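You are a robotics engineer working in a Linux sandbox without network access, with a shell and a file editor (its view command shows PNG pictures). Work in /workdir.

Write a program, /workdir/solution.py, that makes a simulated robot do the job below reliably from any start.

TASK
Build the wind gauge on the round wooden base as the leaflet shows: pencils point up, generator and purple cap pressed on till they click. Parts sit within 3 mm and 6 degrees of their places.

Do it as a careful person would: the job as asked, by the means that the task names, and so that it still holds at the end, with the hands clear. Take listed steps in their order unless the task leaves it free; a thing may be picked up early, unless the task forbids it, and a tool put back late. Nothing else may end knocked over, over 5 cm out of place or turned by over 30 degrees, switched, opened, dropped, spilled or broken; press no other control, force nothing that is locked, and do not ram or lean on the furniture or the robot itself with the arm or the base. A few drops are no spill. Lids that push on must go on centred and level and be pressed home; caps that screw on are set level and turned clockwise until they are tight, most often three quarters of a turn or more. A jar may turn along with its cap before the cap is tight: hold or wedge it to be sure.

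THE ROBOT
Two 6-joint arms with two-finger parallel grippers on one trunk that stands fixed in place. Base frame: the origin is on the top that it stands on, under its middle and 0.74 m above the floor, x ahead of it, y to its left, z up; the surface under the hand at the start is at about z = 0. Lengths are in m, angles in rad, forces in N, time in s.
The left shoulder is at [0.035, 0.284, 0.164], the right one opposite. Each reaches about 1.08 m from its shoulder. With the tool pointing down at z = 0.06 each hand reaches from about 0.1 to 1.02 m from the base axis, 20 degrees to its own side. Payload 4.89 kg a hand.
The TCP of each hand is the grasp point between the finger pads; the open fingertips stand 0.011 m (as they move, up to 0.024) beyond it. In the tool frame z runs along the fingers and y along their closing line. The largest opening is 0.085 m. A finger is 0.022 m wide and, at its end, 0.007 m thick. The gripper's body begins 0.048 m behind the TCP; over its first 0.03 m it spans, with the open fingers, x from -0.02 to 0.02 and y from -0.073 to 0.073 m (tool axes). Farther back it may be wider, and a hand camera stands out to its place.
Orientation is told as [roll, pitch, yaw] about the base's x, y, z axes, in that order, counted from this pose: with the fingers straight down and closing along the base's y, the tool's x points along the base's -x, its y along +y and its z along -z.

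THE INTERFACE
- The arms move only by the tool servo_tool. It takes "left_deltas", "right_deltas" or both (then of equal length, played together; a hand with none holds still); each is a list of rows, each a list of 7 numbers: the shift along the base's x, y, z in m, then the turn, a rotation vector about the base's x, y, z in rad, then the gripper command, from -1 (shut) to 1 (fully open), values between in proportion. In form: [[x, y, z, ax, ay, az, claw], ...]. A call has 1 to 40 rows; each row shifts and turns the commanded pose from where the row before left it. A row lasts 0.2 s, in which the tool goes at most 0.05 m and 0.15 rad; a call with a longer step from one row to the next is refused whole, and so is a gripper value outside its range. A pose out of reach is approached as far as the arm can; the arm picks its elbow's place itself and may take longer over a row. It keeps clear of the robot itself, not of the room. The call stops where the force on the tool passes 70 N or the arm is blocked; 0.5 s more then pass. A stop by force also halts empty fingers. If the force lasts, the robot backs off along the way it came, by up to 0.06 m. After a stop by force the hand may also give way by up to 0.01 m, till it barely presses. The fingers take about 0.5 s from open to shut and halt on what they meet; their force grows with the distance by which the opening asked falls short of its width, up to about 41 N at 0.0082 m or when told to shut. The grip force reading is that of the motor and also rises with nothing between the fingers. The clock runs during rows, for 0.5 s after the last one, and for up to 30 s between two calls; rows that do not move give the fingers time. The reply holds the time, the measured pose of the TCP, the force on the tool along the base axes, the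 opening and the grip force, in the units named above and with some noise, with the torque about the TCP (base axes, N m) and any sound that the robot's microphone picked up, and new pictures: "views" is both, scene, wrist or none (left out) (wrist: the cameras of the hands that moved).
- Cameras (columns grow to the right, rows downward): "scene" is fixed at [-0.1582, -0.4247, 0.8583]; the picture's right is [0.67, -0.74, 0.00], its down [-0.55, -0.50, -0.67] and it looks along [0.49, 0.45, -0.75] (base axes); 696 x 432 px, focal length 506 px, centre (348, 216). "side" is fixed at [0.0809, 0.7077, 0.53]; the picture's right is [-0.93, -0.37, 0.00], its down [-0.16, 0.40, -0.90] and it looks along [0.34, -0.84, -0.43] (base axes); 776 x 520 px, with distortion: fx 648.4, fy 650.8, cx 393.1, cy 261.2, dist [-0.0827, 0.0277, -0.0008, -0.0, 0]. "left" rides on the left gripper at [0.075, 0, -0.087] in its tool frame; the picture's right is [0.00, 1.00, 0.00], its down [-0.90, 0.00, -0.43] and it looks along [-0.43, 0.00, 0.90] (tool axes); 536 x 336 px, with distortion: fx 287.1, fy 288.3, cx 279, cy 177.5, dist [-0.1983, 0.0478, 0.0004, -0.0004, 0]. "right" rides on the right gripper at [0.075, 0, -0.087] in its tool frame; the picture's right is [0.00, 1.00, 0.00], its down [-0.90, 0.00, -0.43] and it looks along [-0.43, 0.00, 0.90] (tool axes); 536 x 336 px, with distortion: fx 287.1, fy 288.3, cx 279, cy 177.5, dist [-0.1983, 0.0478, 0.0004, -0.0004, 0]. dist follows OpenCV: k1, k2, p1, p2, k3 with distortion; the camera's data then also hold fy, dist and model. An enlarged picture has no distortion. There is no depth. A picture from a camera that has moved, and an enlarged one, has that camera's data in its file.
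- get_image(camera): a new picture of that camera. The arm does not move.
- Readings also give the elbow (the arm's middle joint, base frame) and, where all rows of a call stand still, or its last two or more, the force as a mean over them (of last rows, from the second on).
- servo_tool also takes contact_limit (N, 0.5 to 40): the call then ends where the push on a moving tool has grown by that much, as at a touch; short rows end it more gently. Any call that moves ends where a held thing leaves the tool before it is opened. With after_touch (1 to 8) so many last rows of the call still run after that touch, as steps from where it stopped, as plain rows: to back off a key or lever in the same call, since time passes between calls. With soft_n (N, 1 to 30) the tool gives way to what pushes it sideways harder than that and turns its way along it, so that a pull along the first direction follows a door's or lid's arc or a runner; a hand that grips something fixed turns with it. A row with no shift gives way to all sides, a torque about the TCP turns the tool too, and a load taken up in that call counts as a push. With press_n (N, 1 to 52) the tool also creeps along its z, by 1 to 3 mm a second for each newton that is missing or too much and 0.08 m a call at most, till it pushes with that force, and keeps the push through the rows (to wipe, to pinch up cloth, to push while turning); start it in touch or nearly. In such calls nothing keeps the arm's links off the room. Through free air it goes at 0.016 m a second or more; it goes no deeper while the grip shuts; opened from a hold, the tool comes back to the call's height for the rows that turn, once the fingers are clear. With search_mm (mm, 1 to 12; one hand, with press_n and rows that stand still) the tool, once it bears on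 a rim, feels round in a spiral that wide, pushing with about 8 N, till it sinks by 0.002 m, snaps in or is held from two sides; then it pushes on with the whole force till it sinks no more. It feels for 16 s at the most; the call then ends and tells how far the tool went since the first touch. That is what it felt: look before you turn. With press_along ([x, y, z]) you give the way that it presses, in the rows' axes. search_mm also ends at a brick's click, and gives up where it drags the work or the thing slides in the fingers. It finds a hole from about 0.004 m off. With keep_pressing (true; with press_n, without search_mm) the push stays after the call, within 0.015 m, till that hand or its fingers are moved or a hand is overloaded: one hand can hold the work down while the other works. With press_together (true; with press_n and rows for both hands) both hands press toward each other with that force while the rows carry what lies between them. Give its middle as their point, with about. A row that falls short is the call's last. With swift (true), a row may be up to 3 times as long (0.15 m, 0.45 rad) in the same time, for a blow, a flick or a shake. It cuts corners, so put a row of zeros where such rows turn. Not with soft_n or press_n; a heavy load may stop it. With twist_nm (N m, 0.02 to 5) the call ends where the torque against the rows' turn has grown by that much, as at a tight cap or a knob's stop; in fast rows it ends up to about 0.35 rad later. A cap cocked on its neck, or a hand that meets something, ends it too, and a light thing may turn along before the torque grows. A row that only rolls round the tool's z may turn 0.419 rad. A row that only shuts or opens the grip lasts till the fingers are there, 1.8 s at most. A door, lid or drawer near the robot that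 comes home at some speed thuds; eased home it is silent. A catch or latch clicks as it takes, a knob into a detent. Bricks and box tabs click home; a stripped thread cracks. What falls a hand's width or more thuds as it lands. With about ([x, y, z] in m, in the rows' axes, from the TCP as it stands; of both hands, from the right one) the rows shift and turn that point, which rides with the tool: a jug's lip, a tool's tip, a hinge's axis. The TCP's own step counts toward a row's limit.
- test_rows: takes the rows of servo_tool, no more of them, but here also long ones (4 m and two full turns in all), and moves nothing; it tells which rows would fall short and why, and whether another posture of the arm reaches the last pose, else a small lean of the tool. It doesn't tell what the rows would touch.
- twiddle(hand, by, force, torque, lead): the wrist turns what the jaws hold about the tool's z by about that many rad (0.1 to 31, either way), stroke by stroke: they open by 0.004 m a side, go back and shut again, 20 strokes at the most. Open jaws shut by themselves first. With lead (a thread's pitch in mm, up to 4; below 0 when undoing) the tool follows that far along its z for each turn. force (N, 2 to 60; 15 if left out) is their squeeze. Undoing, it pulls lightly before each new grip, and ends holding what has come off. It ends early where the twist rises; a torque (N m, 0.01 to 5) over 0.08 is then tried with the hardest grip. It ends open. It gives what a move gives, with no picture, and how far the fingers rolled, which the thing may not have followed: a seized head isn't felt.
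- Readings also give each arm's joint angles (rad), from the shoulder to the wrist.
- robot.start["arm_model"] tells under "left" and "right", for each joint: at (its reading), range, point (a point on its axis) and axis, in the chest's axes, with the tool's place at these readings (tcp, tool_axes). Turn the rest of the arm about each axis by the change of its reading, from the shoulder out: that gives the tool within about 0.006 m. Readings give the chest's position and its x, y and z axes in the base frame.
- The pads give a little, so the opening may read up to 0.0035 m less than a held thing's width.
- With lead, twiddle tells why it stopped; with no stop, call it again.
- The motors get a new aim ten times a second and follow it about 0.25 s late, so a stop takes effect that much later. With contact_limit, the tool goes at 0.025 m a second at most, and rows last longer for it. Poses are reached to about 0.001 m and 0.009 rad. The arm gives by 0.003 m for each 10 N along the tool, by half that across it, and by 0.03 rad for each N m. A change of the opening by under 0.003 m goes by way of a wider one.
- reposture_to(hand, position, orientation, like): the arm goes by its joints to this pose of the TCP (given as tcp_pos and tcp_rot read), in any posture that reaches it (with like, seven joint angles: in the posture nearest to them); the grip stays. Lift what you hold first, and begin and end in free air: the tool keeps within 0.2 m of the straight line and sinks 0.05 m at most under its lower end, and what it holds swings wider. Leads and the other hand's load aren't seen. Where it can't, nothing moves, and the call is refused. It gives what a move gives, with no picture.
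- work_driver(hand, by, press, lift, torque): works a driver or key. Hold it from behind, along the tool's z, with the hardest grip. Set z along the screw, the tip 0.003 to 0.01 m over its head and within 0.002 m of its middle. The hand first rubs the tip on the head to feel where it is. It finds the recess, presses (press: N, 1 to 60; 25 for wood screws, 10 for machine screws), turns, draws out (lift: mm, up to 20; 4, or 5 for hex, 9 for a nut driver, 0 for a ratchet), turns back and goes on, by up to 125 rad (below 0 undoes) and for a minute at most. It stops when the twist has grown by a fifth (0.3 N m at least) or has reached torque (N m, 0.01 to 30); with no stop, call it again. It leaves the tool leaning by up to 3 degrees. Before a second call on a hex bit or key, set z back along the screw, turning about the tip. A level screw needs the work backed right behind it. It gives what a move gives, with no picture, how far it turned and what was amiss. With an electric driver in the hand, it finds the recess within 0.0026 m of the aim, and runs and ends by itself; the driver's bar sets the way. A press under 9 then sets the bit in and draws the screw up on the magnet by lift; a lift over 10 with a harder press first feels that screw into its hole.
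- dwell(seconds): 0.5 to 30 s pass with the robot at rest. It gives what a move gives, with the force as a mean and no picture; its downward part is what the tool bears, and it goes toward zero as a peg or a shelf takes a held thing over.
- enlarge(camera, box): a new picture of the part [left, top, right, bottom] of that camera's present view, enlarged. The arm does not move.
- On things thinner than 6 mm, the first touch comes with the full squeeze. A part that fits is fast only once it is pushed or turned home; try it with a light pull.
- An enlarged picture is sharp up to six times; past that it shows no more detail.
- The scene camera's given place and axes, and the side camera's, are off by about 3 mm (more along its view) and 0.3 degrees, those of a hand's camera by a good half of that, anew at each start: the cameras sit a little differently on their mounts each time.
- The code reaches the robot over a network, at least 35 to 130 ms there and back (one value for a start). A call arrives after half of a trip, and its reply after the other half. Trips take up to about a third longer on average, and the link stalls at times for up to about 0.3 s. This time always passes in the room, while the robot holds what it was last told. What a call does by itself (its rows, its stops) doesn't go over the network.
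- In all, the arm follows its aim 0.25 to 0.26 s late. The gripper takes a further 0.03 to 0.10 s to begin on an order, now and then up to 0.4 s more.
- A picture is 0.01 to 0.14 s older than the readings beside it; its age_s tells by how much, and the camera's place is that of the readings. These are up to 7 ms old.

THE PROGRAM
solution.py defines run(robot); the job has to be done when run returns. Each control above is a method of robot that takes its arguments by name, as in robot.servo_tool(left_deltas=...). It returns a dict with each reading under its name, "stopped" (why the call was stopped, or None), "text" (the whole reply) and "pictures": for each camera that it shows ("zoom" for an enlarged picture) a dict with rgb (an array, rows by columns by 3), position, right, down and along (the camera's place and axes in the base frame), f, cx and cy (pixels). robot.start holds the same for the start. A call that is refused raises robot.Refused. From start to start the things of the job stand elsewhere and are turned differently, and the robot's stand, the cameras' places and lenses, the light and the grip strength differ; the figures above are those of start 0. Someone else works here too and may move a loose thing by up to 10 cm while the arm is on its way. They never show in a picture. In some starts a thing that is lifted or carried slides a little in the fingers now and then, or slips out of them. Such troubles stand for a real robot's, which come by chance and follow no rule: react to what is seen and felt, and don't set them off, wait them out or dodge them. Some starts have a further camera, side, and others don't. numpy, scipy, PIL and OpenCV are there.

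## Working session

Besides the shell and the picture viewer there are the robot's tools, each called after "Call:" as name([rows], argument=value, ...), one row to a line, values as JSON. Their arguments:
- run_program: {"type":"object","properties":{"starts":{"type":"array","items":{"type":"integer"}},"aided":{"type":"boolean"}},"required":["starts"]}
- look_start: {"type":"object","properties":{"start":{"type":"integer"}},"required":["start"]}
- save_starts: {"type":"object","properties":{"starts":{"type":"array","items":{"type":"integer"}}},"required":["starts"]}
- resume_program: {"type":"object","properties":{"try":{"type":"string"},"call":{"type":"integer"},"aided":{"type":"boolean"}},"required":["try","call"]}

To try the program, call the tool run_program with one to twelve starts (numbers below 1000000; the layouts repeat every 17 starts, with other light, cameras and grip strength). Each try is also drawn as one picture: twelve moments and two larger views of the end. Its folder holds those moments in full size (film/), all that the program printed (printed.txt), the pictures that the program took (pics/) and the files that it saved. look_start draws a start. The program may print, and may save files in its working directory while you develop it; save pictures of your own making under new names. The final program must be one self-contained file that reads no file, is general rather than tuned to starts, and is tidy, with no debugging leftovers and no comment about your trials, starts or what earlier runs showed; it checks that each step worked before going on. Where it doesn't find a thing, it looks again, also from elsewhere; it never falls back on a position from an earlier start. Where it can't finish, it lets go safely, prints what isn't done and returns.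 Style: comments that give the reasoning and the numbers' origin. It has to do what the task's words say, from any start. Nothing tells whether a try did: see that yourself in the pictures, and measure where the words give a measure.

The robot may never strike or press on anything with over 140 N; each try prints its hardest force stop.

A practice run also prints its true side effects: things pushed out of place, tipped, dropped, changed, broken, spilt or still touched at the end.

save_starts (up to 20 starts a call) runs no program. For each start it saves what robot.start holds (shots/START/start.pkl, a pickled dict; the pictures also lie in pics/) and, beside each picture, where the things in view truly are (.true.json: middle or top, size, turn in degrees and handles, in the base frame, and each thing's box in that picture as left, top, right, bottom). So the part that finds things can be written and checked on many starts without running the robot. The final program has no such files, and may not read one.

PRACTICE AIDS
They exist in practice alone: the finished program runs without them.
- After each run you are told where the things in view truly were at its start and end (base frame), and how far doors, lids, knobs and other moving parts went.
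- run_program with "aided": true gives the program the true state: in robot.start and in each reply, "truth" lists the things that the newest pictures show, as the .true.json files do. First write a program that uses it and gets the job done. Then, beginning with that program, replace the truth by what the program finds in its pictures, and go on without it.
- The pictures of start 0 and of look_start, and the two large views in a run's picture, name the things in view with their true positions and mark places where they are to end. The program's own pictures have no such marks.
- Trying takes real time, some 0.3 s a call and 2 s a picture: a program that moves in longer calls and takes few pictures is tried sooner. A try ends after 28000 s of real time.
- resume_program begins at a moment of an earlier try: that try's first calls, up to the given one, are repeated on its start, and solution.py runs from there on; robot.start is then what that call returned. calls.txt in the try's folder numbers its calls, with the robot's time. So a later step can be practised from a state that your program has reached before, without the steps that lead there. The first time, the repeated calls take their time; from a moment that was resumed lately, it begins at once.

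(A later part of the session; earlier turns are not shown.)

```bash
cd /workdir && cat src/10_head.py src/20_shapes.py src/30_parts.py
```

```text
"""Build the wind gauge of the leaflet with two arms and their hand cameras.

Every part is modelled as a solid. The program finds the parts by matching the solids' edges
to enlarged pictures, plans each grip and path against a model of the room, measures how a
part sits in the fingers, lowers it into place under force control and then checks by eye
that it is where the leaflet wants it. A step that fails is tried again from a new look.

Lengths are in metres, except in the outlines of solids, which are in millimetres.
A pose is a 4 x 4 matrix.
"""
import itertools
from dataclasses import dataclass, replace
from functools import cached_property, lru_cache

import cv2
import numpy as np
from scipy.spatial import ConvexHull
from scipy.spatial.transform import Rotation

MM = 0.001
DEG = np.pi / 180
X, Y, Z = np.eye(3)
HANDS = ("left", "right")


class Setback(Exception):
    """A step did not work out, but may be tried again."""


# --------------------------------------------------------------------------------------------
# Poses

def frame(rotation=np.eye(3), origin=(0, 0, 0)):
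    pose = np.eye(4)
    pose[:3, :3], pose[:3, 3] = rotation, origin
    return pose


def shift(x=0.0, y=0.0, z=0.0):
    return frame(origin=(x, y, z))


def turn(axis, angle=1.0):
    return frame(Rotation.from_rotvec(np.multiply(axis, angle)).as_matrix())


def inverse(pose):
    return frame(pose[:3, :3].T, -pose[:3, :3].T @ pose[:3, 3])


def carry(pose, points):
    return np.asarray(points) @ pose[:3, :3].T + pose[:3, 3]


def length(vectors):
    return np.sqrt(np.einsum("...i,...i", vectors, vectors))


def unit(vectors):
    vectors = np.asarray(vectors, float)
    return vectors / np.maximum(length(vectors), 1e-12)[..., None]


def angle_between(a, b):
    return np.arccos(np.clip(unit(a) @ unit(b), -1, 1))


def heading(vector):
    return np.arctan2(vector[1], vector[0])


def slanted(tilt, bearing):
    """The direction that leans from the vertical by a tilt, towards a bearing; both in degrees."""
    return turn(Z, bearing * DEG)[:3, :3] @ turn(Y, tilt * DEG)[:3, 2]


def swing(a, b):
    """The shortest turn that takes direction a to direction b."""
    axis = np.cross(a, b)
    if length(axis) < 1e-9:
        axis = np.cross(a, X if abs(unit(a)[0]) < 0.9 else Y)
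    return turn(unit(axis), angle_between(a, b))


def difference(start, end):
    """The shift and the rotation vector, both in the base's axes, from one pose to another."""
    twist = Rotation.from_matrix(end[:3, :3] @ start[:3, :3].T).as_rotvec()
    return np.r_[end[:3, 3] - start[:3, 3], twist]


def moved(pose, step):
    """The pose after a shift, or after a step as difference() gives it."""
    rotation = turn(step[3:])[:3, :3] @ pose[:3, :3] if len(step) == 6 else pose[:3, :3]
    return frame(rotation, pose[:3, 3] + step[:3])


def box_distance(offsets, half):
    """Signed distance to boxes of the given half sizes, from offsets to their middles."""
    beyond = np.abs(offsets) - half
    return length(np.maximum(beyond, 0)) + np.minimum(beyond.max(-1), 0)


# --------------------------------------------------------------------------------------------
# Solids

def arc(radius, first, last, centre=(0, 0), step=6):
    """Points on a circle between two angles, in degrees."""
    angles = np.linspace(first, last, int(abs(last - first) / step) + 2) * DEG
    return list(np.add(centre, radius * np.c_[np.cos(angles), np.sin(angles)]))


def circle(radius, centre=(0, 0)):
    return arc(radius, 0, 360, centre, step=12)[:-1]


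def rectangle(x0, x1, y0, y1):
    return [(x0, y0), (x1, y0), (x1, y1), (x0, y1)]


def repeated(points, times):
    """A piece of outline, repeated round the origin."""
    turns = [turn(Z, 2 * np.pi * i / times)[:2, :2] for i in range(times)]
    return [rotation @ point for rotation in turns for point in points]


class Solid:
    """Outlines swept along z over a span (a prism) or, without a span, round z (as on a lathe).

    An outline runs anticlockwise round the material, so clockwise round a hole.
    """
    CELL = 0.1 * MM     # of the map of depths
    SPACING = 1.0 * MM  # of the points on edges and faces
    SHARP = 20 * DEG    # a lesser bend in an outline is part of a curve

    def __init__(self, outlines, span=None, place=np.eye(4)):
        self.outlines = [np.array(outline, float) * MM for outline in outlines]
        self.span = None if span is None else np.array(span) * MM
        self.place, self.unplace = place, inverse(place)
        self.map_depths()
        self.sheets, creases = [], []
        for outline in self.outlines:
            creases += self.sweep_outline(outline)
        self.creases = self.placed(*map(np.concatenate, zip(*creases)))

    def placed(self, points, *directions):
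        return [carry(self.place, points)] + [d @ self.place[:3, :3].T for d in directions]

    def map_depths(self):
        corners = np.concatenate(self.outlines)
        self.low = corners.min(0) - MM
        mask = np.zeros(np.ceil((corners.max(0) + MM - self.low) / self.CELL).astype(int)[::-1],
                        np.uint8)
        cv2.fillPoly(mask, [np.int32((outline - self.low) / self.CELL * 16)
                            for outline in self.outlines], 1, shift=4)
        if self.span is None:  # the axis is no surface
            axis = max(0, round(-self.low[0] / self.CELL))
            mask[:, :axis] = mask[:, axis + 1:axis + 2]
        self.depths = cv2.distanceTransform(mask, cv2.DIST_L2, 5) * self.CELL

    def depth(self, points):
        """How far the points lie inside the solid; zero outside."""
        local = carry(self.unplace, points)
        if self.span is None:
            a, b = np.hypot(local[..., 0], local[..., 1]), local[..., 2]
        else:
            a, b = local[..., 0], local[..., 1]
        rows, columns = self.depths.shape
        depth = self.depths[np.clip((b - self.low[1]) / self.CELL + 0.5, 0, rows - 1).astype(int),
                            np.clip((a - self.low[0]) / self.CELL + 0.5, 0, columns - 1).astype(int)]
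        if self.span is not None:
            ends = np.minimum(local[..., 2] - self.span[0], self.span[1] - local[..., 2])
            depth = np.clip(ends, 0, depth)
        return depth

    def sweep(self, points, normals, count):
        """Points, normals and the sweep's direction, each as an array [point, station, 3]."""
        a, b, na, nb = (v[:, None] + np.zeros(count) for v in (*points.T, *normals.T))
        if self.span is None:
            angles = (np.arange(count) + 0.5) * 2 * np.pi / count
            cos, sin = np.cos(angles) + 0 * a, np.sin(angles) + 0 * a
            swept = (a * cos, a * sin, b), (na * cos, na * sin, nb), (-sin, cos, 0 * a)
        else:
            heights = self.span[0] + (np.arange(count) + 0.5) / count * np.ptp(self.span)
            swept = (a, b, heights + 0 * a), (na, nb, 0 * a), (0 * a, 0 * a, 1 + 0 * a)
        return [np.stack(v, -1) for v in swept]

    def sweep_outline(self, outline):
        """Keep the outline's surface; return its creases as points, normals and tangents."""
        sides = np.roll(outline, -1, 0) - outline
        outward = unit(sides[:, ::-1] * (1, -1))
        before = np.roll(outward, 1, 0)
        sharp = np.sum(outward * before, 1) < np.cos(self.SHARP)
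        counts = np.ceil(length(sides) / self.SPACING - 0.01).astype(int)
        side = np.repeat(np.arange(len(sides)), counts)
        share = np.concatenate([(np.arange(n) + 0.5) / n for n in counts])
        points, normals = outline[side] + share[:, None] * sides[side], outward[side]
        if self.span is None:  # the axis is no surface
            normals[points[:, 0] < 1e-6] = 0
        following = np.roll(side, -1)
        smooth = (following == side) | ~sharp[following]

        def stations(radius):
            way = 2 * np.pi * radius if self.span is None else np.ptp(self.span)
            return int(np.ceil(way / self.SPACING))

        count = max(stations(outline[:, 0].max()), 48 if self.span is None else 1)
        self.sheets.append((*self.placed(*self.sweep(points, normals, count)[:2]), smooth))
        creases = []
        for corner, normal in zip(outline[sharp], unit(outward + before)[sharp]):
            if stations(corner[0]) > 0:
                creases.append([v[0] for v in self.sweep(corner[None], normal[None],
                                                         stations(corner[0]))])
        for height, facing in zip(() if self.span is None else self.span, (-1, 1)):
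            ones = np.ones(len(points))
            creases.append([np.c_[points, height * ones], unit(np.c_[normals, facing * ones]),
                            np.c_[-normals[:, 1], normals[:, 0], 0 * ones]])
        return creases

    def contours(self, eye):
        """Where the curved faces turn away from the eye: points, normals and tangents."""
        found = []
        for points, normals, smooth in self.sheets:
            facing = np.einsum("ijk,ijk->ij", normals, eye - points)
            for axis, allowed in ((0, smooth[:, None]), (1, self.span is None)):
                i, j = np.nonzero((facing * np.roll(facing, -1, axis) < 0) & allowed)
                k, m = (i + 1 - axis) % facing.shape[0], (j + axis) % facing.shape[1]
                share = (facing[i, j] / (facing[i, j] - facing[k, m]))[:, None]
                found.append([v[i, j] + share * (v[k, m] - v[i, j]) for v in (points, normals)])
        points, normals = map(np.concatenate, zip(*found))
        return points, unit(normals), unit(np.cross(normals, eye - points))

    def surface(self):
        """Points and normals all over the solid."""
        found = [(p.reshape(-1, 3), n.reshape(-1, 3)) for p, n, _ in self.sheets]
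        found.append(self.creases[:2])
        if self.span is not None:
            step = round(self.SPACING / self.CELL)
            flat = np.argwhere(self.depths[::step, ::step])[:, ::-1] * self.SPACING + self.low
            for height, facing in zip(self.span, (-1, 1)):
                found.append(self.placed(np.c_[flat, np.full(len(flat), height)],
                                         np.tile(facing * Z, (len(flat), 1))))
        return map(np.concatenate, zip(*found))


class Shape:
    """A union of solids."""

    def __init__(self, *solids):
        self.solids = solids
        points, normals = map(np.concatenate, zip(*(solid.surface() for solid in solids)))
        outside = ~self.holds(points + 0.3 * MM * normals)
        points, normals = points[outside], normals[outside]
        self.low, self.high = points.min(0), points.max(0)
        self.middle, self.half = (self.low + self.high) / 2, (self.high - self.low) / 2
        _, spread = np.unique(np.round(points / (1.5 * MM)), axis=0, return_index=True)
        self.points, self.normals = points[spread], normals[spread]
        self.hull = self.points[ConvexHull(self.points).vertices] - self.middle
        creases = [np.concatenate(v) for v in zip(*(solid.creases for solid in solids))]
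        # Where two solids join, a crease of one lies within a face of the other and doesn't show.
        side = np.cross(creases[1], creases[2])
        buried = sum(self.holds(creases[0] + 0.25 * MM * (creases[1] + 2 * sign * side), 0)
                     .astype(int) for sign in (-1, 0, 1))
        self.creases = [v[(buried == 0) | (buried == 2)] for v in creases]

    def holds(self, points, margin=0.15 * MM):
        return np.any([solid.depth(points) > margin for solid in self.solids], 0)

    def hides(self, points, eye):
        """Which of the points the shape hides from the eye, by steps along the lines of sight."""
        ways = unit(eye - points)
        ways[ways == 0] = 1e-12
        ends = (np.stack([self.low, self.high])[:, None] - points) / ways
        enter, leave = np.maximum(ends.min(0).max(1), 0), ends.max(0).min(1)
        counts = np.maximum((leave - enter) / (0.7 * MM), 0).astype(int)
        ray = np.repeat(np.arange(len(points)), counts)
        steps = np.arange(len(ray)) - np.repeat(np.cumsum(counts) - counts, counts) + 0.5
        samples = points[ray] + (enter[ray] + 0.7 * MM * steps)[:, None] * ways[ray]
        return np.bincount(ray, self.holds(samples), len(points)) > 0

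    def edges(self, eye):
        """The edges that show from the eye, as points, normals and tangents."""
        found = [self.creases] + [solid.contours(eye) for solid in self.solids]
        points, normals, tangents = map(np.concatenate, zip(*found))
        shown = length(np.cross(tangents, unit(eye - points))) > 0.35  # not seen end-on
        shown[shown] = ~self.hides((points + 0.1 * MM * normals)[shown], eye)
        return points[shown], normals[shown], tangents[shown]


def lathe(profile, place=np.eye(4)):
    return Solid([profile], None, place)


def prism(outline, z0, z1, place=np.eye(4), holes=()):
    return Solid([outline, *(hole[::-1] for hole in holes)], (z0, z1), place)


# --------------------------------------------------------------------------------------------
# The kit. All sizes were measured in close-ups taken with the hand cameras. In its own frame a
# part stands as it does in the finished gauge, with z up from its underside.

POSTS = repeated([(0, 36)], 3)  # where the three pencils stand
ROUND = 24                      # a round part counts as having this many like sides


class Pinch:
    """Two opposite faces or lines of a part that the pads can close on.

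    The patch that both pads touch is given by its middle and its half sizes across and along
    the way down. The cost says how much worse than the best such a hold is.
    """

    def __init__(self, closing, down, width, middle, across, along, cost=0.0):
        self.pose = frame(np.c_[np.cross(closing, down), closing, down], np.multiply(middle, MM))
        self.width, self.cost = width * MM, cost
        self.spots = MM * np.array([(x, 0, z) for x in np.linspace(-across, across, int(across) + 2)
                                    for z in np.linspace(-along, along, int(4 * along) + 2)])


def side_pinch(width, z0, z1, bearing=90, across=0, cost=0.0):
    """A pinch across a part's axis, between two heights; the bearing is in degrees."""
    return Pinch(turn(Z, bearing * DEG)[:3, 0], -Z, width, (0, 0, (z0 + z1) / 2), across, (z1 - z0) / 2, cost)


class Kind:
    """A sort of thing: its shape, its colours, how often it repeats round z and how it is held."""

    def __init__(self, name, colours, solids, sides=1, pinches=(), reversible=False):
        self.name, self.colours, self.solids = name, colours.split(), solids
        self.sides, self.pinches, self.reversible = sides, pinches, reversible

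    @cached_property
    def shape(self):
        return Shape(*self.solids)

    @cached_property
    def symmetries(self):
        """The turns that leave the thing as it is."""
        turns = [turn(Z, 2 * np.pi * i / self.sides) for i in range(self.sides)]
        over = shift(*self.shape.middle) @ turn(Y, np.pi) @ shift(*-self.shape.middle)
        return np.array(turns + [each @ over for each in turns if self.reversible])

    def aligned(self, pose, like):
        """Among the poses that look like the given one, the nearest to another."""
        poses = pose @ self.symmetries
        pose = poses[np.argmax(np.einsum("nij,ij->n", poses[:, :3, :3], like[:3, :3]))]
        if self.sides == ROUND:
            pose = frame((swing(like[:3, 2], pose[:3, 2]) @ like)[:3, :3], pose[:3, 3])
        return pose


def bevelled(half_width, bevel):
    """The section of a scoop's handle or tab: 14 high, with the lower corners cut."""
    side = [(half_width - bevel, -7), (half_width, bevel - 7), (half_width, 7)]
    return side + [(-x, y) for x, y in side[::-1]]


T_SLOT = [(10, -2.35), (5.4, -2.35), (5.4, -5.4), (0, -5.4), (0, 5.4), (5.4, 5.4), (5.4, 2.35), (10, 2.35)]
ALONG_X = frame(np.c_[Y, Z, X])

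BASE = Kind("base", "wood blue", [
    lathe([(0, 0), (62, 0), (62, 11.4), (61.4, 12), (0, 12)]),
    *(lathe([(4.1, 12), (9, 12), (9, 32), (5.3, 32), (4.1, 30.8)], shift(*post * MM)) for post in POSTS)], 3)
PENCIL = Kind("pencil", "yellow", [
    prism(repeated([(0, 4)], 6), 0, 72), lathe([(0, 72), (3.7, 72), (0.1, 88), (0, 88)])], 6,
    [side_pinch(6.9, 1, 71, 0, across=2), side_pinch(8, 1, 71, cost=1)])
SLEEVE = Kind("sleeve", "green", [
    lathe([(4.3, 1), (5.4, 0), (7.45, 0), (7.45, 40), (5.4, 40), (4.3, 39)])], ROUND,
    [side_pinch(15, 1, 39)], reversible=True)
DECK = Kind("deck", "blue", [
    prism(repeated(arc(10, 0, 180, POSTS[0], 12) + arc(20, 120, 180, step=12), 3), 0, 8,
          holes=[circle(4.5, post) for post in POSTS]),
    lathe([(12.3, 8), (16.3, 8), (16.3, 20), (13.3, 20), (12.3, 19)])], 3,
    [side_pinch(32.6, 9, 19.5, bearing) for bearing in (0, 15, 30, 45)]
    + [Pinch(X, -Z, 20, (0, 28, 4), 8, 3.5, cost=1.5)])
GENERATOR = Kind("generator", "metal", [
    lathe([(0, 0), (11.7, 0), (11.7, 4), (11.9, 4), (11.9, 25.4), (11.3, 26), (5, 26), (5, 27.5), (2, 27.5),
           (2, 61.5), (1, 62.5), (0, 62.5)])], ROUND,
    [side_pinch(24, 1, 25), side_pinch(4, 36, 61, cost=2)])
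HUB = Kind("hub", "orange", [
    prism(repeated([(18, -8.9), (18, 8.9)], 4), 0, 3, holes=[circle(2.25)]),
    prism(repeated([(18, -8.9), *np.add(T_SLOT, (8, 0)), (18, 8.9)], 4), 3, 17, holes=[circle(2.25)])], 4,
    [side_pinch(36, 3, 16.5, across=8), side_pinch(38, 3, 16.5, 45, across=6)])
# A scoop's x points out from the hub, from the back of its tab, and its y out of the bowl's mouth.
SCOOP = Kind("scoop", "white red", [
    prism(bevelled(5, 1.2), 0, 4.8, ALONG_X), prism(bevelled(2, 1.2), 4.8, 37.5, ALONG_X),
    lathe(arc(17, -90, 0) + [(17, 0.5), (16, 0.5)] + arc(16, 0, -90),
          shift(53.5 * MM, 2 * MM) @ turn(X, -90 * DEG))], 1,
    [Pinch(Y, -Z, 4, (23, 0, 0.5), 11, 5.5), Pinch(Z, -Y, 14, (2.4, 0, 0), 2.2, 3.8),
     Pinch(Z, -Y, 14, (21, 0, 0), 12, 1, cost=0.5)]
    + [Pinch(turn(Y, angle * DEG)[:3, 2], -Y, 34, (53.5, 0.5, 0), 2, 2, cost=1) for angle in (-40, -20, 0, 20, 40)])
DISC = Kind("disc", "black", [
    lathe([(2.25, 1.1), (3.4, 0), (16.9, 0), (16.9, 8), (3.4, 8), (2.25, 6.9)])], ROUND,
    [side_pinch(34, 0.5, 7.5), Pinch(Z, -X, 8, (10, 0, 0), 8, 5, cost=1)], reversible=True)
CAP = Kind("cap", "purple", [
    lathe([(2.1, 1), (3.2, 0), (8, 0), *arc(2.5, 0, 90, (5.5, 12.5), 12), (0, 15), (0, 10), (2.1, 10)])], ROUND,
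    [side_pinch(16, 3, 12.5)])
PARTS = {PENCIL: 3, SLEEVE: 3, DECK: 1, GENERATOR: 1, HUB: 1, SCOOP: 4, DISC: 1, CAP: 1}

# The wooden fixtures on the mat, which the fingers have to keep clear of.
HOLDER = Kind("holder", "wood", [lathe([(5.2, 0), (10, 0), (10, 20), (5.2, 20)])], ROUND)
PEG = Kind("peg", "wood", [lathe([(0, 0), (3.3, 0), (3.3, 14.5), (0, 14.5)])], ROUND)
STAND = Kind("stand", "wood", [
    prism(rectangle(0, 42, -10, 10), 0, 14),
    prism([(0, -10), (16, -10), *np.add(T_SLOT, (6, 0)), (16, 10), (0, 10)], 14, 27)])
STOPS = Kind("stops", "wood", [prism(rectangle(-12, 12, -70, -63), 0, 7, turn(Z, angle * DEG))
                               for angle in (0, 120, 240)], 3)


class Thing:
    """A part or a fixture, and where it is believed to be."""

    def __init__(self, kind, pose, colour=None):
        self.kind, self.shape, self.pose = kind, kind.shape, pose
        self.colour = colour or kind.colours[0]

    @property
    def middle(self):
        return carry(self.pose, self.shape.middle)

    @property
    def radius(self):
        return length(self.shape.half)

    def box(self):
        return self.pose @ shift(*self.shape.middle), self.shape.half

    def corners(self, margin=0.0):
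        signs = np.array(list(itertools.product((-1, 1), repeat=3)))
        return carry(self.pose, self.shape.middle + signs * (self.shape.half + margin))

    def points(self):
        return carry(self.pose, self.shape.points)
```

```bash
cd /workdir && cat src/40_arms.py src/45_vision.py
```

```text
# --------------------------------------------------------------------------------------------
# The robot's geometry

TOOL_DOWN = np.diag([-1.0, 1, -1])  # the tool's axes at roll = pitch = yaw = 0
FULL_OPENING = 0.085


def tip_reach(opening):
    """How far the fingertips stand beyond the TCP.

    The fingers swing on links 57.5 mm long; that gives the 11 to 24 mm of the robot's notes.
    """
    return np.sqrt(0.0575 ** 2 - (opening / 2 - 0.0057) ** 2) - 0.033


def gripper_boxes(opening):
    """The hand as boxes (middles, half sizes) in the tool frame, for y >= 0; the pad comes first.

    The sizes are from the robot's notes and from pictures that one hand took of the other.
    """
    y, z = opening / 2 / MM, tip_reach(opening) / MM
    limits = MM * np.array([
        (-11, 11, y, y + 7, z - 38, z),                    # pad
        (-8, 8, y + 6, y + 14, z - 38, z - 6),             # its backing
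        (-15, 15, y, y + 20, z - 48, z - 33),              # knuckle
        (-20, 20, y + 1, y + 34, z - 58, z - 41),          # links
        (-20, 20, y + 1, max(55, y + 34), -50, z - 58),
        (-20, 20, -1, max(68, y + 31), -100, -48),         # palm and cranks
        (-38, 38, -1, 38, -150, -100),                     # body
        (-55, -30, -1, 17, -119, -80),                     # connector
        (63, 101, -1, 16, -115, -80),                      # camera
        (38, 70, -1, 5, -126, -100)])                      # its stalk
    return (limits[:, ::2] + limits[:, 1::2]) / 2, (limits[:, 1::2] - limits[:, ::2]) / 2


def gripper_distance(points, opening):
    """The distance of points in the tool frame to the hand."""
    middles, halves = gripper_boxes(opening)
    folded = np.array(points)
    folded[..., 1] = np.abs(folded[..., 1])
    return box_distance(folded[..., None, :] - middles, halves).min(-1)


@lru_cache(None)
def gripper_points(opening):
    """Points along the edges of the hand's boxes, in the tool frame."""
    grid = np.array(list(itertools.product(np.linspace(-1, 1, 9), repeat=3)))
    wires = grid[np.sum(np.abs(grid) == 1, 1) >= 2]
    points = np.concatenate([middle + half * wires for middle, half in zip(*gripper_boxes(opening))])
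    return np.r_[points, points * (1, -1, 1)]


class Arm:
    """Kinematics of one arm, and a chain of balls that wraps it.

    The lengths are those of robot.start["arm_model"]. The left arm is the mirror image of the
    right one, so all is worked out for a right arm and mirrored. The joint that never moves
    is left out.
    """
    UPPER, FORE, SIDE, WRIST, TOOL = 0.425, 0.392, 0.134, 0.1, 0.242
    # Within the joints' ranges; the fifth keeps 22 degrees from where the wrist's axes line up.
    LIMITS = np.array([(-2.8, 2.8), (-1.5, 1.8), (0.3, 2.8), (-1.0, 4.6), (0.38, 2.76), (-3.0, 3.0)])
    HAND_BALLS = np.array([(0, 0, -0.242, 0.044), (0, 0, -0.27, 0.042), (0, 0, -0.205, 0.042),
                           (0, 0, -0.165, 0.042), (0, 0, -0.122, 0.044), (-0.04, 0, -0.1, 0.028),
                           (0.083, 0, -0.098, 0.025), (0, 0.04, -0.07, 0.035),
                           (0, -0.04, -0.07, 0.035), (0, 0.025, -0.03, 0.03),
                           (0, -0.025, -0.03, 0.03), (0, 0.018, 0.006, 0.022),
                           (0, -0.018, 0.006, 0.022)])
    LINK_BALLS, SHOULDER_BALLS = 31, 3
    COLUMN = slice(0, 4)          # the balls of the base, which stay put
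    INNER = slice(0, 14)          # base, shoulder and upper arm
    FOREARM = slice(18, 25)
    OUTER = slice(26, None)       # wrist and hand
    HAND = slice(-9, None)
    LINKS = slice(0, -9)
    # The robot keeps its own parts further apart than they need; found with test_rows.
    SHYNESS = MM * np.repeat([16, 20, 20, 26, 6, 0], [4, 3, 7, 4, 20, 7])

    def __init__(self, start, hand):
        self.base = np.add(start["arm_model"][hand]["point"][0], start["chest position"])
        self.mirror = np.array([1, -1 if hand == "left" else 1, 1])

    def joints(self, poses):
        """The joint angles for tool poses, elbow up; NaN where there are none within limits."""
        poses = np.reshape(poses, (-1, 4, 4))
        axes = poses[:, :3, :3] * self.mirror * self.mirror[:, None]
        wrist = (poses[:, :3, 3] - self.base) * self.mirror - self.TOOL * axes[:, :, 2]
        with np.errstate(invalid="ignore"):
            radius = np.hypot(wrist[:, 0], wrist[:, 1])
            pan = np.arctan2(wrist[:, 1], wrist[:, 0]) - np.arcsin(self.SIDE / radius)
            rest = Rotation.from_rotvec(np.nan_to_num(-pan)[:, None] * Z).as_matrix() @ axes @ TOOL_DOWN
            pitch = np.arctan2(rest[:, 0, 2], rest[:, 2, 2])
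            ahead = np.sqrt(radius ** 2 - self.SIDE ** 2) - self.WRIST * np.cos(pitch)
            up = wrist[:, 2] + self.WRIST * np.sin(pitch)
            elbow = np.arccos((ahead ** 2 + up ** 2 - self.UPPER ** 2 - self.FORE ** 2)
                              / (2 * self.UPPER * self.FORE))
            lift = np.arctan2(ahead, up) - np.arctan2(self.FORE * np.sin(elbow),
                                                      self.UPPER + self.FORE * np.cos(elbow))
            joints = np.c_[pan, lift, elbow, lift + elbow - pitch,
                           np.arccos(np.clip(-rest[:, 1, 2], -1, 1)),
                           -np.arctan2(rest[:, 1, 0], rest[:, 1, 1])]
        joints[~np.all((joints > self.LIMITS[:, 0]) & (joints < self.LIMITS[:, 1]), 1)] = np.nan
        return joints

    def skeleton(self, joints):
        """Tool poses; and elbow, first wrist joint, the link after it and the arm plane's normal."""
        pan, lift, elbow, bend, tilt, roll = np.reshape(joints, (-1, 6)).T
        pitch = lift + elbow - bend
        ahead = np.c_[np.cos(pan), np.sin(pan), 0 * pan]
        side = np.cross(Z, ahead) * self.mirror

        def link(angle):
            return (np.sin(angle)[:, None] * ahead + np.cos(angle)[:, None] * Z) * self.mirror

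        middle = self.base + self.UPPER * link(lift)
        wrist = middle + self.FORE * link(lift + elbow)
        onward = link(pitch + np.pi / 2)
        axes = (Rotation.from_rotvec(pan[:, None] * Z)
                * Rotation.from_euler("YXZ", np.c_[pitch, np.pi / 2 - tilt, -roll])).as_matrix()
        poses = np.tile(np.eye(4), (len(pan), 1, 1))
        poses[:, :3, :3] = axes @ TOOL_DOWN * self.mirror * self.mirror[:, None]
        poses[:, :3, 3] = wrist + self.SIDE * side + self.WRIST * onward + self.TOOL * poses[:, :3, 2]
        return poses, middle, wrist, onward, side

    def tool(self, joints):
        return self.skeleton(joints)[0]

    def balls(self, joints):
        """Centres [posture, ball, 3] and radii of the balls round the arm."""
        poses, elbow, wrist, onward, side = self.skeleton(joints)
        base = self.base + 0 * side
        chain = [(base - 0.13 * Z, 0.078)] + [(base + z * Z, 0.068) for z in (-0.07, -0.02, 0.025)]
        chain += [(base + s * side, 0.066) for s in (0.06, 0.11, 0.155)]
        chain += [(base + 0.138 * side + s * (elbow - base), 0.06 if s < 0.2 else 0.054)
                  for s in np.arange(1, 8) / 8]
        chain += [(elbow + s * side, 0.066) for s in (0.155, 0.1, 0.05, 0.007)]
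        chain += [(elbow + 0.007 * side + s * (wrist - elbow), 0.047) for s in np.arange(1, 8) / 8]
        chain += [(wrist + s * side, 0.045) for s in (-0.015, 0.03, 0.08, 0.134)]
        chain += [(wrist + self.SIDE * side + s * onward, 0.044) for s in (-0.022, 0.05)]
        hand = np.einsum("nij,kj->nki", poses[:, :3, :3], self.HAND_BALLS[:, :3]) + poses[:, None, :3, 3]
        centres, radii = zip(*chain)
        return np.concatenate([np.stack(centres, 1), hand], 1), np.r_[radii, self.HAND_BALLS[:, 3]]

    @classmethod
    def shy(cls, centres, radii):
        """The balls as large as the robot takes them to be when it keeps clear of itself."""
        return centres, radii + cls.SHYNESS[:len(radii)]

    def own_clearance(self, centres, radii):
        """How far wrist and hand keep from the rest of their own arm."""
        pairs = (self.OUTER, self.INNER), (self.HAND, self.FOREARM)
        return np.min([ball_gap((centres[:, a], radii[a]), (centres[:, b], radii[b]))
                       for a, b in pairs], 0)


def ball_gap(one, other):
    """The least gap between two sets of balls, for each posture."""
    apart = length(one[0][:, :, None] - other[0][:, None])
    return (apart - one[1][:, None] - other[1]).min((1, 2))


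# --------------------------------------------------------------------------------------------
# Measuring in pictures

def camera_frame(picture):
    axes = Rotation.from_matrix(np.c_[picture["right"], picture["down"], picture["along"]])
    return frame(axes.as_matrix(), picture["position"])


def sample(image, pixels):
    """The image's values at an array [rows, columns, 2] of pixel positions."""
    return cv2.remap(image, np.float32(pixels), None, cv2.INTER_LINEAR, borderMode=cv2.BORDER_REPLICATE)


def relative_slopes(rgb):
    """The colours' gradients along x and y, relative to the brightness there."""
    scale = 8 * (cv2.GaussianBlur(rgb.max(2), (0, 0), 6) + 40)[..., None]
    return [cv2.Sobel(rgb, -1, dx, 1 - dx) / scale for dx in (1, 0)]


def clearness(rise):
    """How sure an edge with that relative gradient is, from 0 to 1."""
    excess = np.maximum(rise - 0.004, 0)  # 0.004 is the grain's share
    return excess / (excess + 0.015)


def in_sight(points, eye, arms, blockers):
    """Which of the points neither an arm (tool pose, opening, balls) nor a blocker hides from the eye."""
    shown = np.ones(len(points), bool)
    for tool, opening, centres, radii in arms:
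        along = np.clip(unit(points - eye) @ (centres - eye).T, 0, length(points - eye)[:, None])
        shown &= np.all(length(centres - eye) ** 2 - along ** 2 > radii ** 2, 1)
        middles, halves = gripper_boxes(opening)
        count = 6 if length(eye - tool[:3, 3]) < 0.125 else 10  # a camera doesn't see itself
        middles = np.r_[middles[:count], middles[:count] * (1, -1, 1)]
        halves = np.tile(halves[:count], (2, 1)) + 0.3 * MM
        local = carry(inverse(tool), points)[:, None]
        ways = carry(inverse(tool), eye) - local + 1e-12
        ends = np.stack([middles - halves - local, middles + halves - local]) / ways
        enter, leave = ends.min(0).max(-1), ends.max(0).min(-1)
        shown &= ~np.any((enter < leave) & (leave > 0) & (enter < 1), 1)
    for thing in blockers:
        if shown.any():
            back = inverse(thing.pose)
            shown[shown] = ~thing.shape.hides(carry(back, points[shown]), carry(back, eye))
    return shown


class View:
    """An enlarged picture (which has no distortion), with its camera and where the arms were."""

    def __init__(self, picture, hand, mount, mount_error, arms):
        self.rgb = np.float32(picture["rgb"])
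        self.hand, self.arms = hand, arms
        # The picture's axes have more digits than the tool's. But its place is off by an amount
        # that doesn't turn with the hand, so the place is taken from the TCP's.
        self.told = camera_frame(picture)
        self.told[:3, 3] = arms[HANDS.index(hand)][0][:3, 3] - self.told[:3, :3] @ inverse(mount)[:3, 3]
        self.camera = self.told @ mount_error
        # The given centre counts from the picture's corner, array indices from a pixel's middle.
        self.focal, self.centre = picture["f"], np.array([picture["cx"], picture["cy"]]) - 0.5

    @property
    def eye(self):
        return self.camera[:3, 3]

    @cached_property
    def slopes(self):
        return relative_slopes(cv2.GaussianBlur(self.rgb, (0, 0), 1.0))

    def project(self, points):
        local = carry(inverse(self.camera), points)
        return self.centre + self.focal * local[..., :2] / local[..., 2:], local[..., 2]

    def rays(self, pixels):
        flat = (np.asarray(pixels) - self.centre) / self.focal
        return unit(np.concatenate([flat, np.ones_like(flat[..., :1])], -1) @ self.camera[:3, :3].T)

    def on_level(self, pixels, height):
        """The points at that height which the pixels show."""
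        rays = self.rays(pixels)
        return self.eye + rays * ((height - self.eye[2]) / rays[..., 2:])

    def shows(self, points, blockers=()):
        """Which of the points are in the picture, and hidden neither by an arm nor by a blocker."""
        pixels, depths = self.project(points)
        shown = (depths > 0) & np.all((pixels > 3) & (pixels < np.subtract(self.rgb.shape[1::-1], 4)), 1)
        shown[shown] = in_sight(points[shown], self.eye, self.arms, blockers)
        return shown

    def edges_of(self, shape, pose, blockers=()):
        """The points and tangents, in the shape's frame, of the edges that this picture shows."""
        points, normals, tangents = shape.edges(carry(inverse(pose), self.eye))
        shown = self.shows(carry(pose, points + 0.1 * MM * normals), blockers)
        return points[shown], tangents[shown]

    def match(self, points, tangents, reach):
        """Seek each model edge within reach in the picture, across its direction.

        Returns how far off it is found (in metres at its distance), how clear it is there
        (0 to 1), and the direction in space in which that offset counts.
        """
        pixels, depths = self.project(points)
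        along = unit(self.project(points + 0.1 * MM * tangents)[0] - pixels)
        across = along[:, ::-1] * (1, -1)
        span = max(reach * self.focal / np.median(depths), 2.0)
        steps = np.linspace(-span, span, 2 * int(np.ceil(span)) + 3)
        dx, dy = (sample(slope, pixels[:, None] + steps[:, None] * across[:, None]) for slope in self.slopes)
        rise, skew = (length(dx * way[:, :1, None] + dy * way[:, 1:, None]) for way in (across, along))
        before, here, after = rise[:, :-2], rise[:, 1:-1], rise[:, 2:]
        offsets = steps[1:-1] + (steps[1] - steps[0]) * np.clip(
            (before - after) / np.minimum(2 * (before - 2 * here + after), -1e-9), -0.5, 0.5)
        clear = clearness(here - 1.5 * skew[:, 1:-1]) * ((here > before) & (here >= after))
        best = np.arange(len(points)), np.argmax(clear * np.exp(-2 * (offsets / span) ** 2), 1)
        flat = (pixels - self.centre) / self.focal
        ways = np.c_[across, -np.sum(across * flat, 1)] @ self.camera[:3, :3].T
        return offsets[best] * depths / self.focal, clear[best], ways


class Cutout:
    """The surroundings of a spot in a picture, turned to face the spot and scaled to cells."""
    BINS = 12  # of an edge's direction

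    def __init__(self, view, spot, radius, cell):
        self.spot, self.cell, self.count = spot, cell, int(radius / cell) + 2
        self.distance = length(spot - view.eye)
        self.axes = (swing(view.camera[:3, 2], spot - view.eye) @ view.camera)[:3, :3]
        self.eye = view.eye
        cells = np.moveaxis(np.mgrid[-self.count:self.count + 1, -self.count:self.count + 1][::-1], 0, -1)
        grid = spot + cell * cells @ self.axes[:, :2].T
        coarseness = cell * view.focal / self.distance
        smooth = cv2.GaussianBlur(view.rgb, (0, 0), max(0.7, 0.55 * coarseness))
        self.rgb = sample(smooth, view.project(grid)[0])
        coarse = view.shows(grid[::3, ::3].reshape(-1, 3)).reshape(grid[::3, ::3].shape[:2])
        self.shown = np.kron(coarse, np.ones((3, 3), bool))[:len(grid), :len(grid)]
        self.maps = self.edge_maps(cells + self.count) * self.shown

    def edge_maps(self, pixels):
        """For each direction, how clearly an edge that runs across it passes near each cell."""
        dx, dy = relative_slopes(self.rgb)
        xx, xy, yy = (np.sum(a * b, 2) for a, b in ((dx, dx), (dx, dy), (dy, dy)))
        rise, angle = np.sqrt(np.hypot(xx - yy, 2 * xy)), np.arctan2(2 * xy, xx - yy) / 2
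        across = np.stack([np.cos(angle), np.sin(angle)], -1)
        crest = (rise >= sample(rise, pixels + across)) & (rise > sample(rise, pixels - across))
        clear = clearness(rise) * crest
        apart = np.abs((angle / np.pi * self.BINS - np.arange(self.BINS)[:, None, None] + self.BINS / 2)
                       % self.BINS - self.BINS / 2)
        lines = np.float32(clear * np.clip(2 - apart, 0, 1))
        return np.array([np.minimum(2.2 * cv2.GaussianBlur(each, (0, 0), 0.9), 1) for each in lines])

    def template(self, points, tangents):
        """The rows of cells (map, down, right), counted from the middle, that edges fall on."""
        local, along = (points - self.eye) @ self.axes, tangents @ self.axes
        flat = local[..., :2] / local[..., 2:]
        along = along[..., :2] - flat * along[..., 2:]
        bins = np.round(np.arctan2(along[..., 0], -along[..., 1]) / np.pi * self.BINS) % self.BINS
        return np.concatenate([bins[..., None], np.round(flat[..., ::-1] * self.distance / self.cell)], -1).astype(int)

    def scores(self, cells, reach):
        """The mean of the maps over each template's cells, for all shifts within reach."""
        steps = int(reach / self.cell)
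        windows = np.lib.stride_tricks.sliding_window_view(self.maps, (2 * steps + 1,) * 2, (1, 2))
        down, right = np.moveaxis(np.clip(cells[..., 1:] + self.count - steps, 0, 2 * (self.count - steps)), -1, 0)
        return windows[cells[..., 0], down, right].mean(-3)

    def best_shift(self, scores):
        """The shift in space that belongs to the highest of the scores."""
        cells = np.array(np.unravel_index(np.argmax(scores), scores.shape)) - len(scores) // 2
        return self.axes[:, :2] @ cells[::-1] * self.cell


def nudge(shape, pose, views, reach, firmness, blockers=()):
    """The pose, shifted to where the shape's edges as a whole match the pictures best."""
    left, right = firmness[:3, :3].copy(), np.zeros(3)
    for view in views:
        points, tangents = view.edges_of(shape, pose, blockers)
        if len(points) > 10:
            points, spot = carry(pose, points), carry(pose, shape.middle)
            cut = Cutout(view, spot, length(shape.half) + reach, max(reach / 14, 0.35 * MM))
            scores = cut.scores(cut.template(points, tangents @ pose[:3, :3].T), reach)
            weight = len(points) * scores.max() ** 2 / MM ** 2 / 100
            left += weight * cut.axes[:, :2] @ cut.axes[:, :2].T
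            right += weight * cut.best_shift(scores)
    return moved(pose, np.linalg.solve(left, right))


def stiffness(shifts, turns, axes=np.eye(3)):
    """How firmly a pose is known, from the spreads of its shifts and turns along the given axes."""
    both = np.kron(np.eye(2), axes)
    return both @ np.diag(1 / np.r_[np.ones(3) * shifts, np.ones(3) * turns] ** 2) @ both.T


LOOSE = stiffness(0.02, 0.5)
EDGE_SPREAD = 0.4 * MM  # taken as one edge point's error; neighbours err together, hence so large


def edge_equations(view, pose, points, tangents, reach):
    """Weighted linear equations for the step that brings the edges onto the picture's."""
    points = carry(pose, points)
    offsets, clear, ways = view.match(points, tangents @ pose[:3, :3].T, reach)
    weights = np.sqrt(clear / (1 + (3 * offsets / reach) ** 2)) / EDGE_SPREAD
    return points, ways * weights[:, None], offsets * weights


def fit(shape, pose, views, reach=3 * MM, firmness=LOOSE, blockers=()):
    """The pose near the given one at which the shape's edges lie on the pictures' edges."""
    prior = pose
    if reach > 1.5 * MM:
        pose = nudge(shape, pose, views, reach, firmness, blockers)
    for stage, width in enumerate(np.geomspace(np.clip(reach / 2, 0.6 * MM, 2 * MM), 0.6 * MM, 10)):
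        if stage % 4 == 0:
            seen = [(view, *view.edges_of(shape, pose, blockers)) for view in views]
        left, right = firmness.copy(), firmness @ difference(pose, prior)
        for view, points, tangents in seen:
            if len(points):
                points, ways, offsets = edge_equations(view, pose, points, tangents, width)
                rows = np.c_[ways, np.cross(points - pose[:3, 3], ways)]
                left, right = left + rows.T @ rows, right + rows.T @ offsets
        # The damping holds what the edges don't tell, such as a round part's turn about its axis.
        pose = moved(pose, np.linalg.solve(left + stiffness(0.002, 0.05), right))
    return pose


def support(shape, pose, views, blockers=()):
    """For each picture, how well each edge point that should show in it is borne out (0 to 1)."""
    found = []
    for view in views:
        points, tangents = view.edges_of(shape, pose, blockers)
        if len(points) == 0:
            found.append(np.zeros(0))
            continue
        points = carry(pose, points)
        offsets, clear, _ = view.match(points, tangents @ pose[:3, :3].T, 0.8 * MM)
        slack = 0.25 * MM + 0.7 * view.project(points)[1] / view.focal
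        found.append(np.minimum(2 * clear, 1) * np.exp(-0.5 * (offsets / slack) ** 2))
    return found


def calibrate(shape, pose, views, blockers=()):
    """Fit a shape's pose together with the errors of the cameras' mounts.

    A mount's error turns with its hand while the shape stays, so pictures from many sides
    tell them apart. Corrects the views; returns the pose and the errors.
    """
    errors = {hand: np.eye(4) for hand in HANDS}
    # The robot's notes put a hand camera's error at a few millimetres and tenths of a degree.
    firmness = np.diag(np.r_[np.diag(LOOSE), np.tile(np.diag(stiffness(0.003, 0.3 * DEG)), 2)])
    seen = []
    for view in views:  # each picture gets a pose of its own, to match its edges from
        view.camera = view.told
        own = fit(shape, pose, [view], 9 * MM, stiffness(0.006, 0.5 * DEG), blockers)
        local, tangents = view.edges_of(shape, own, blockers)
        points, ways, offsets = edge_equations(view, own, local, tangents, 0.6 * MM)
        ways = ways @ view.told[:3, :3]
        seen.append((view, local, ways, offsets + np.sum(ways * carry(inverse(view.told), points), 1)))
    for _ in range(4):
        left = firmness.copy()
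        right = firmness @ np.concatenate([np.zeros(6)] + [difference(errors[h], np.eye(4)) for h in HANDS])
        for view, local, ways, levels in seen:
            points, outside = carry(inverse(view.camera) @ pose, local), ways @ view.camera[:3, :3].T
            rows, first = np.zeros((len(points), 18)), 6 + 6 * HANDS.index(view.hand)
            rows[:, :6] = np.c_[outside, np.cross(local @ pose[:3, :3].T, outside)]
            rows[:, first:first + 6] = -np.c_[ways, np.cross(points, ways)]
            left, right = left + rows.T @ rows, right + rows.T @ (levels - np.sum(ways * points, 1))
        step = np.linalg.solve(left, right).reshape(3, 6)
        pose = moved(pose, step[0])
        errors = {hand: moved(errors[hand], change) for hand, change in zip(HANDS, step[1:])}
        for view in views:
            view.camera = view.told @ errors[view.hand]
    return pose, errors
```

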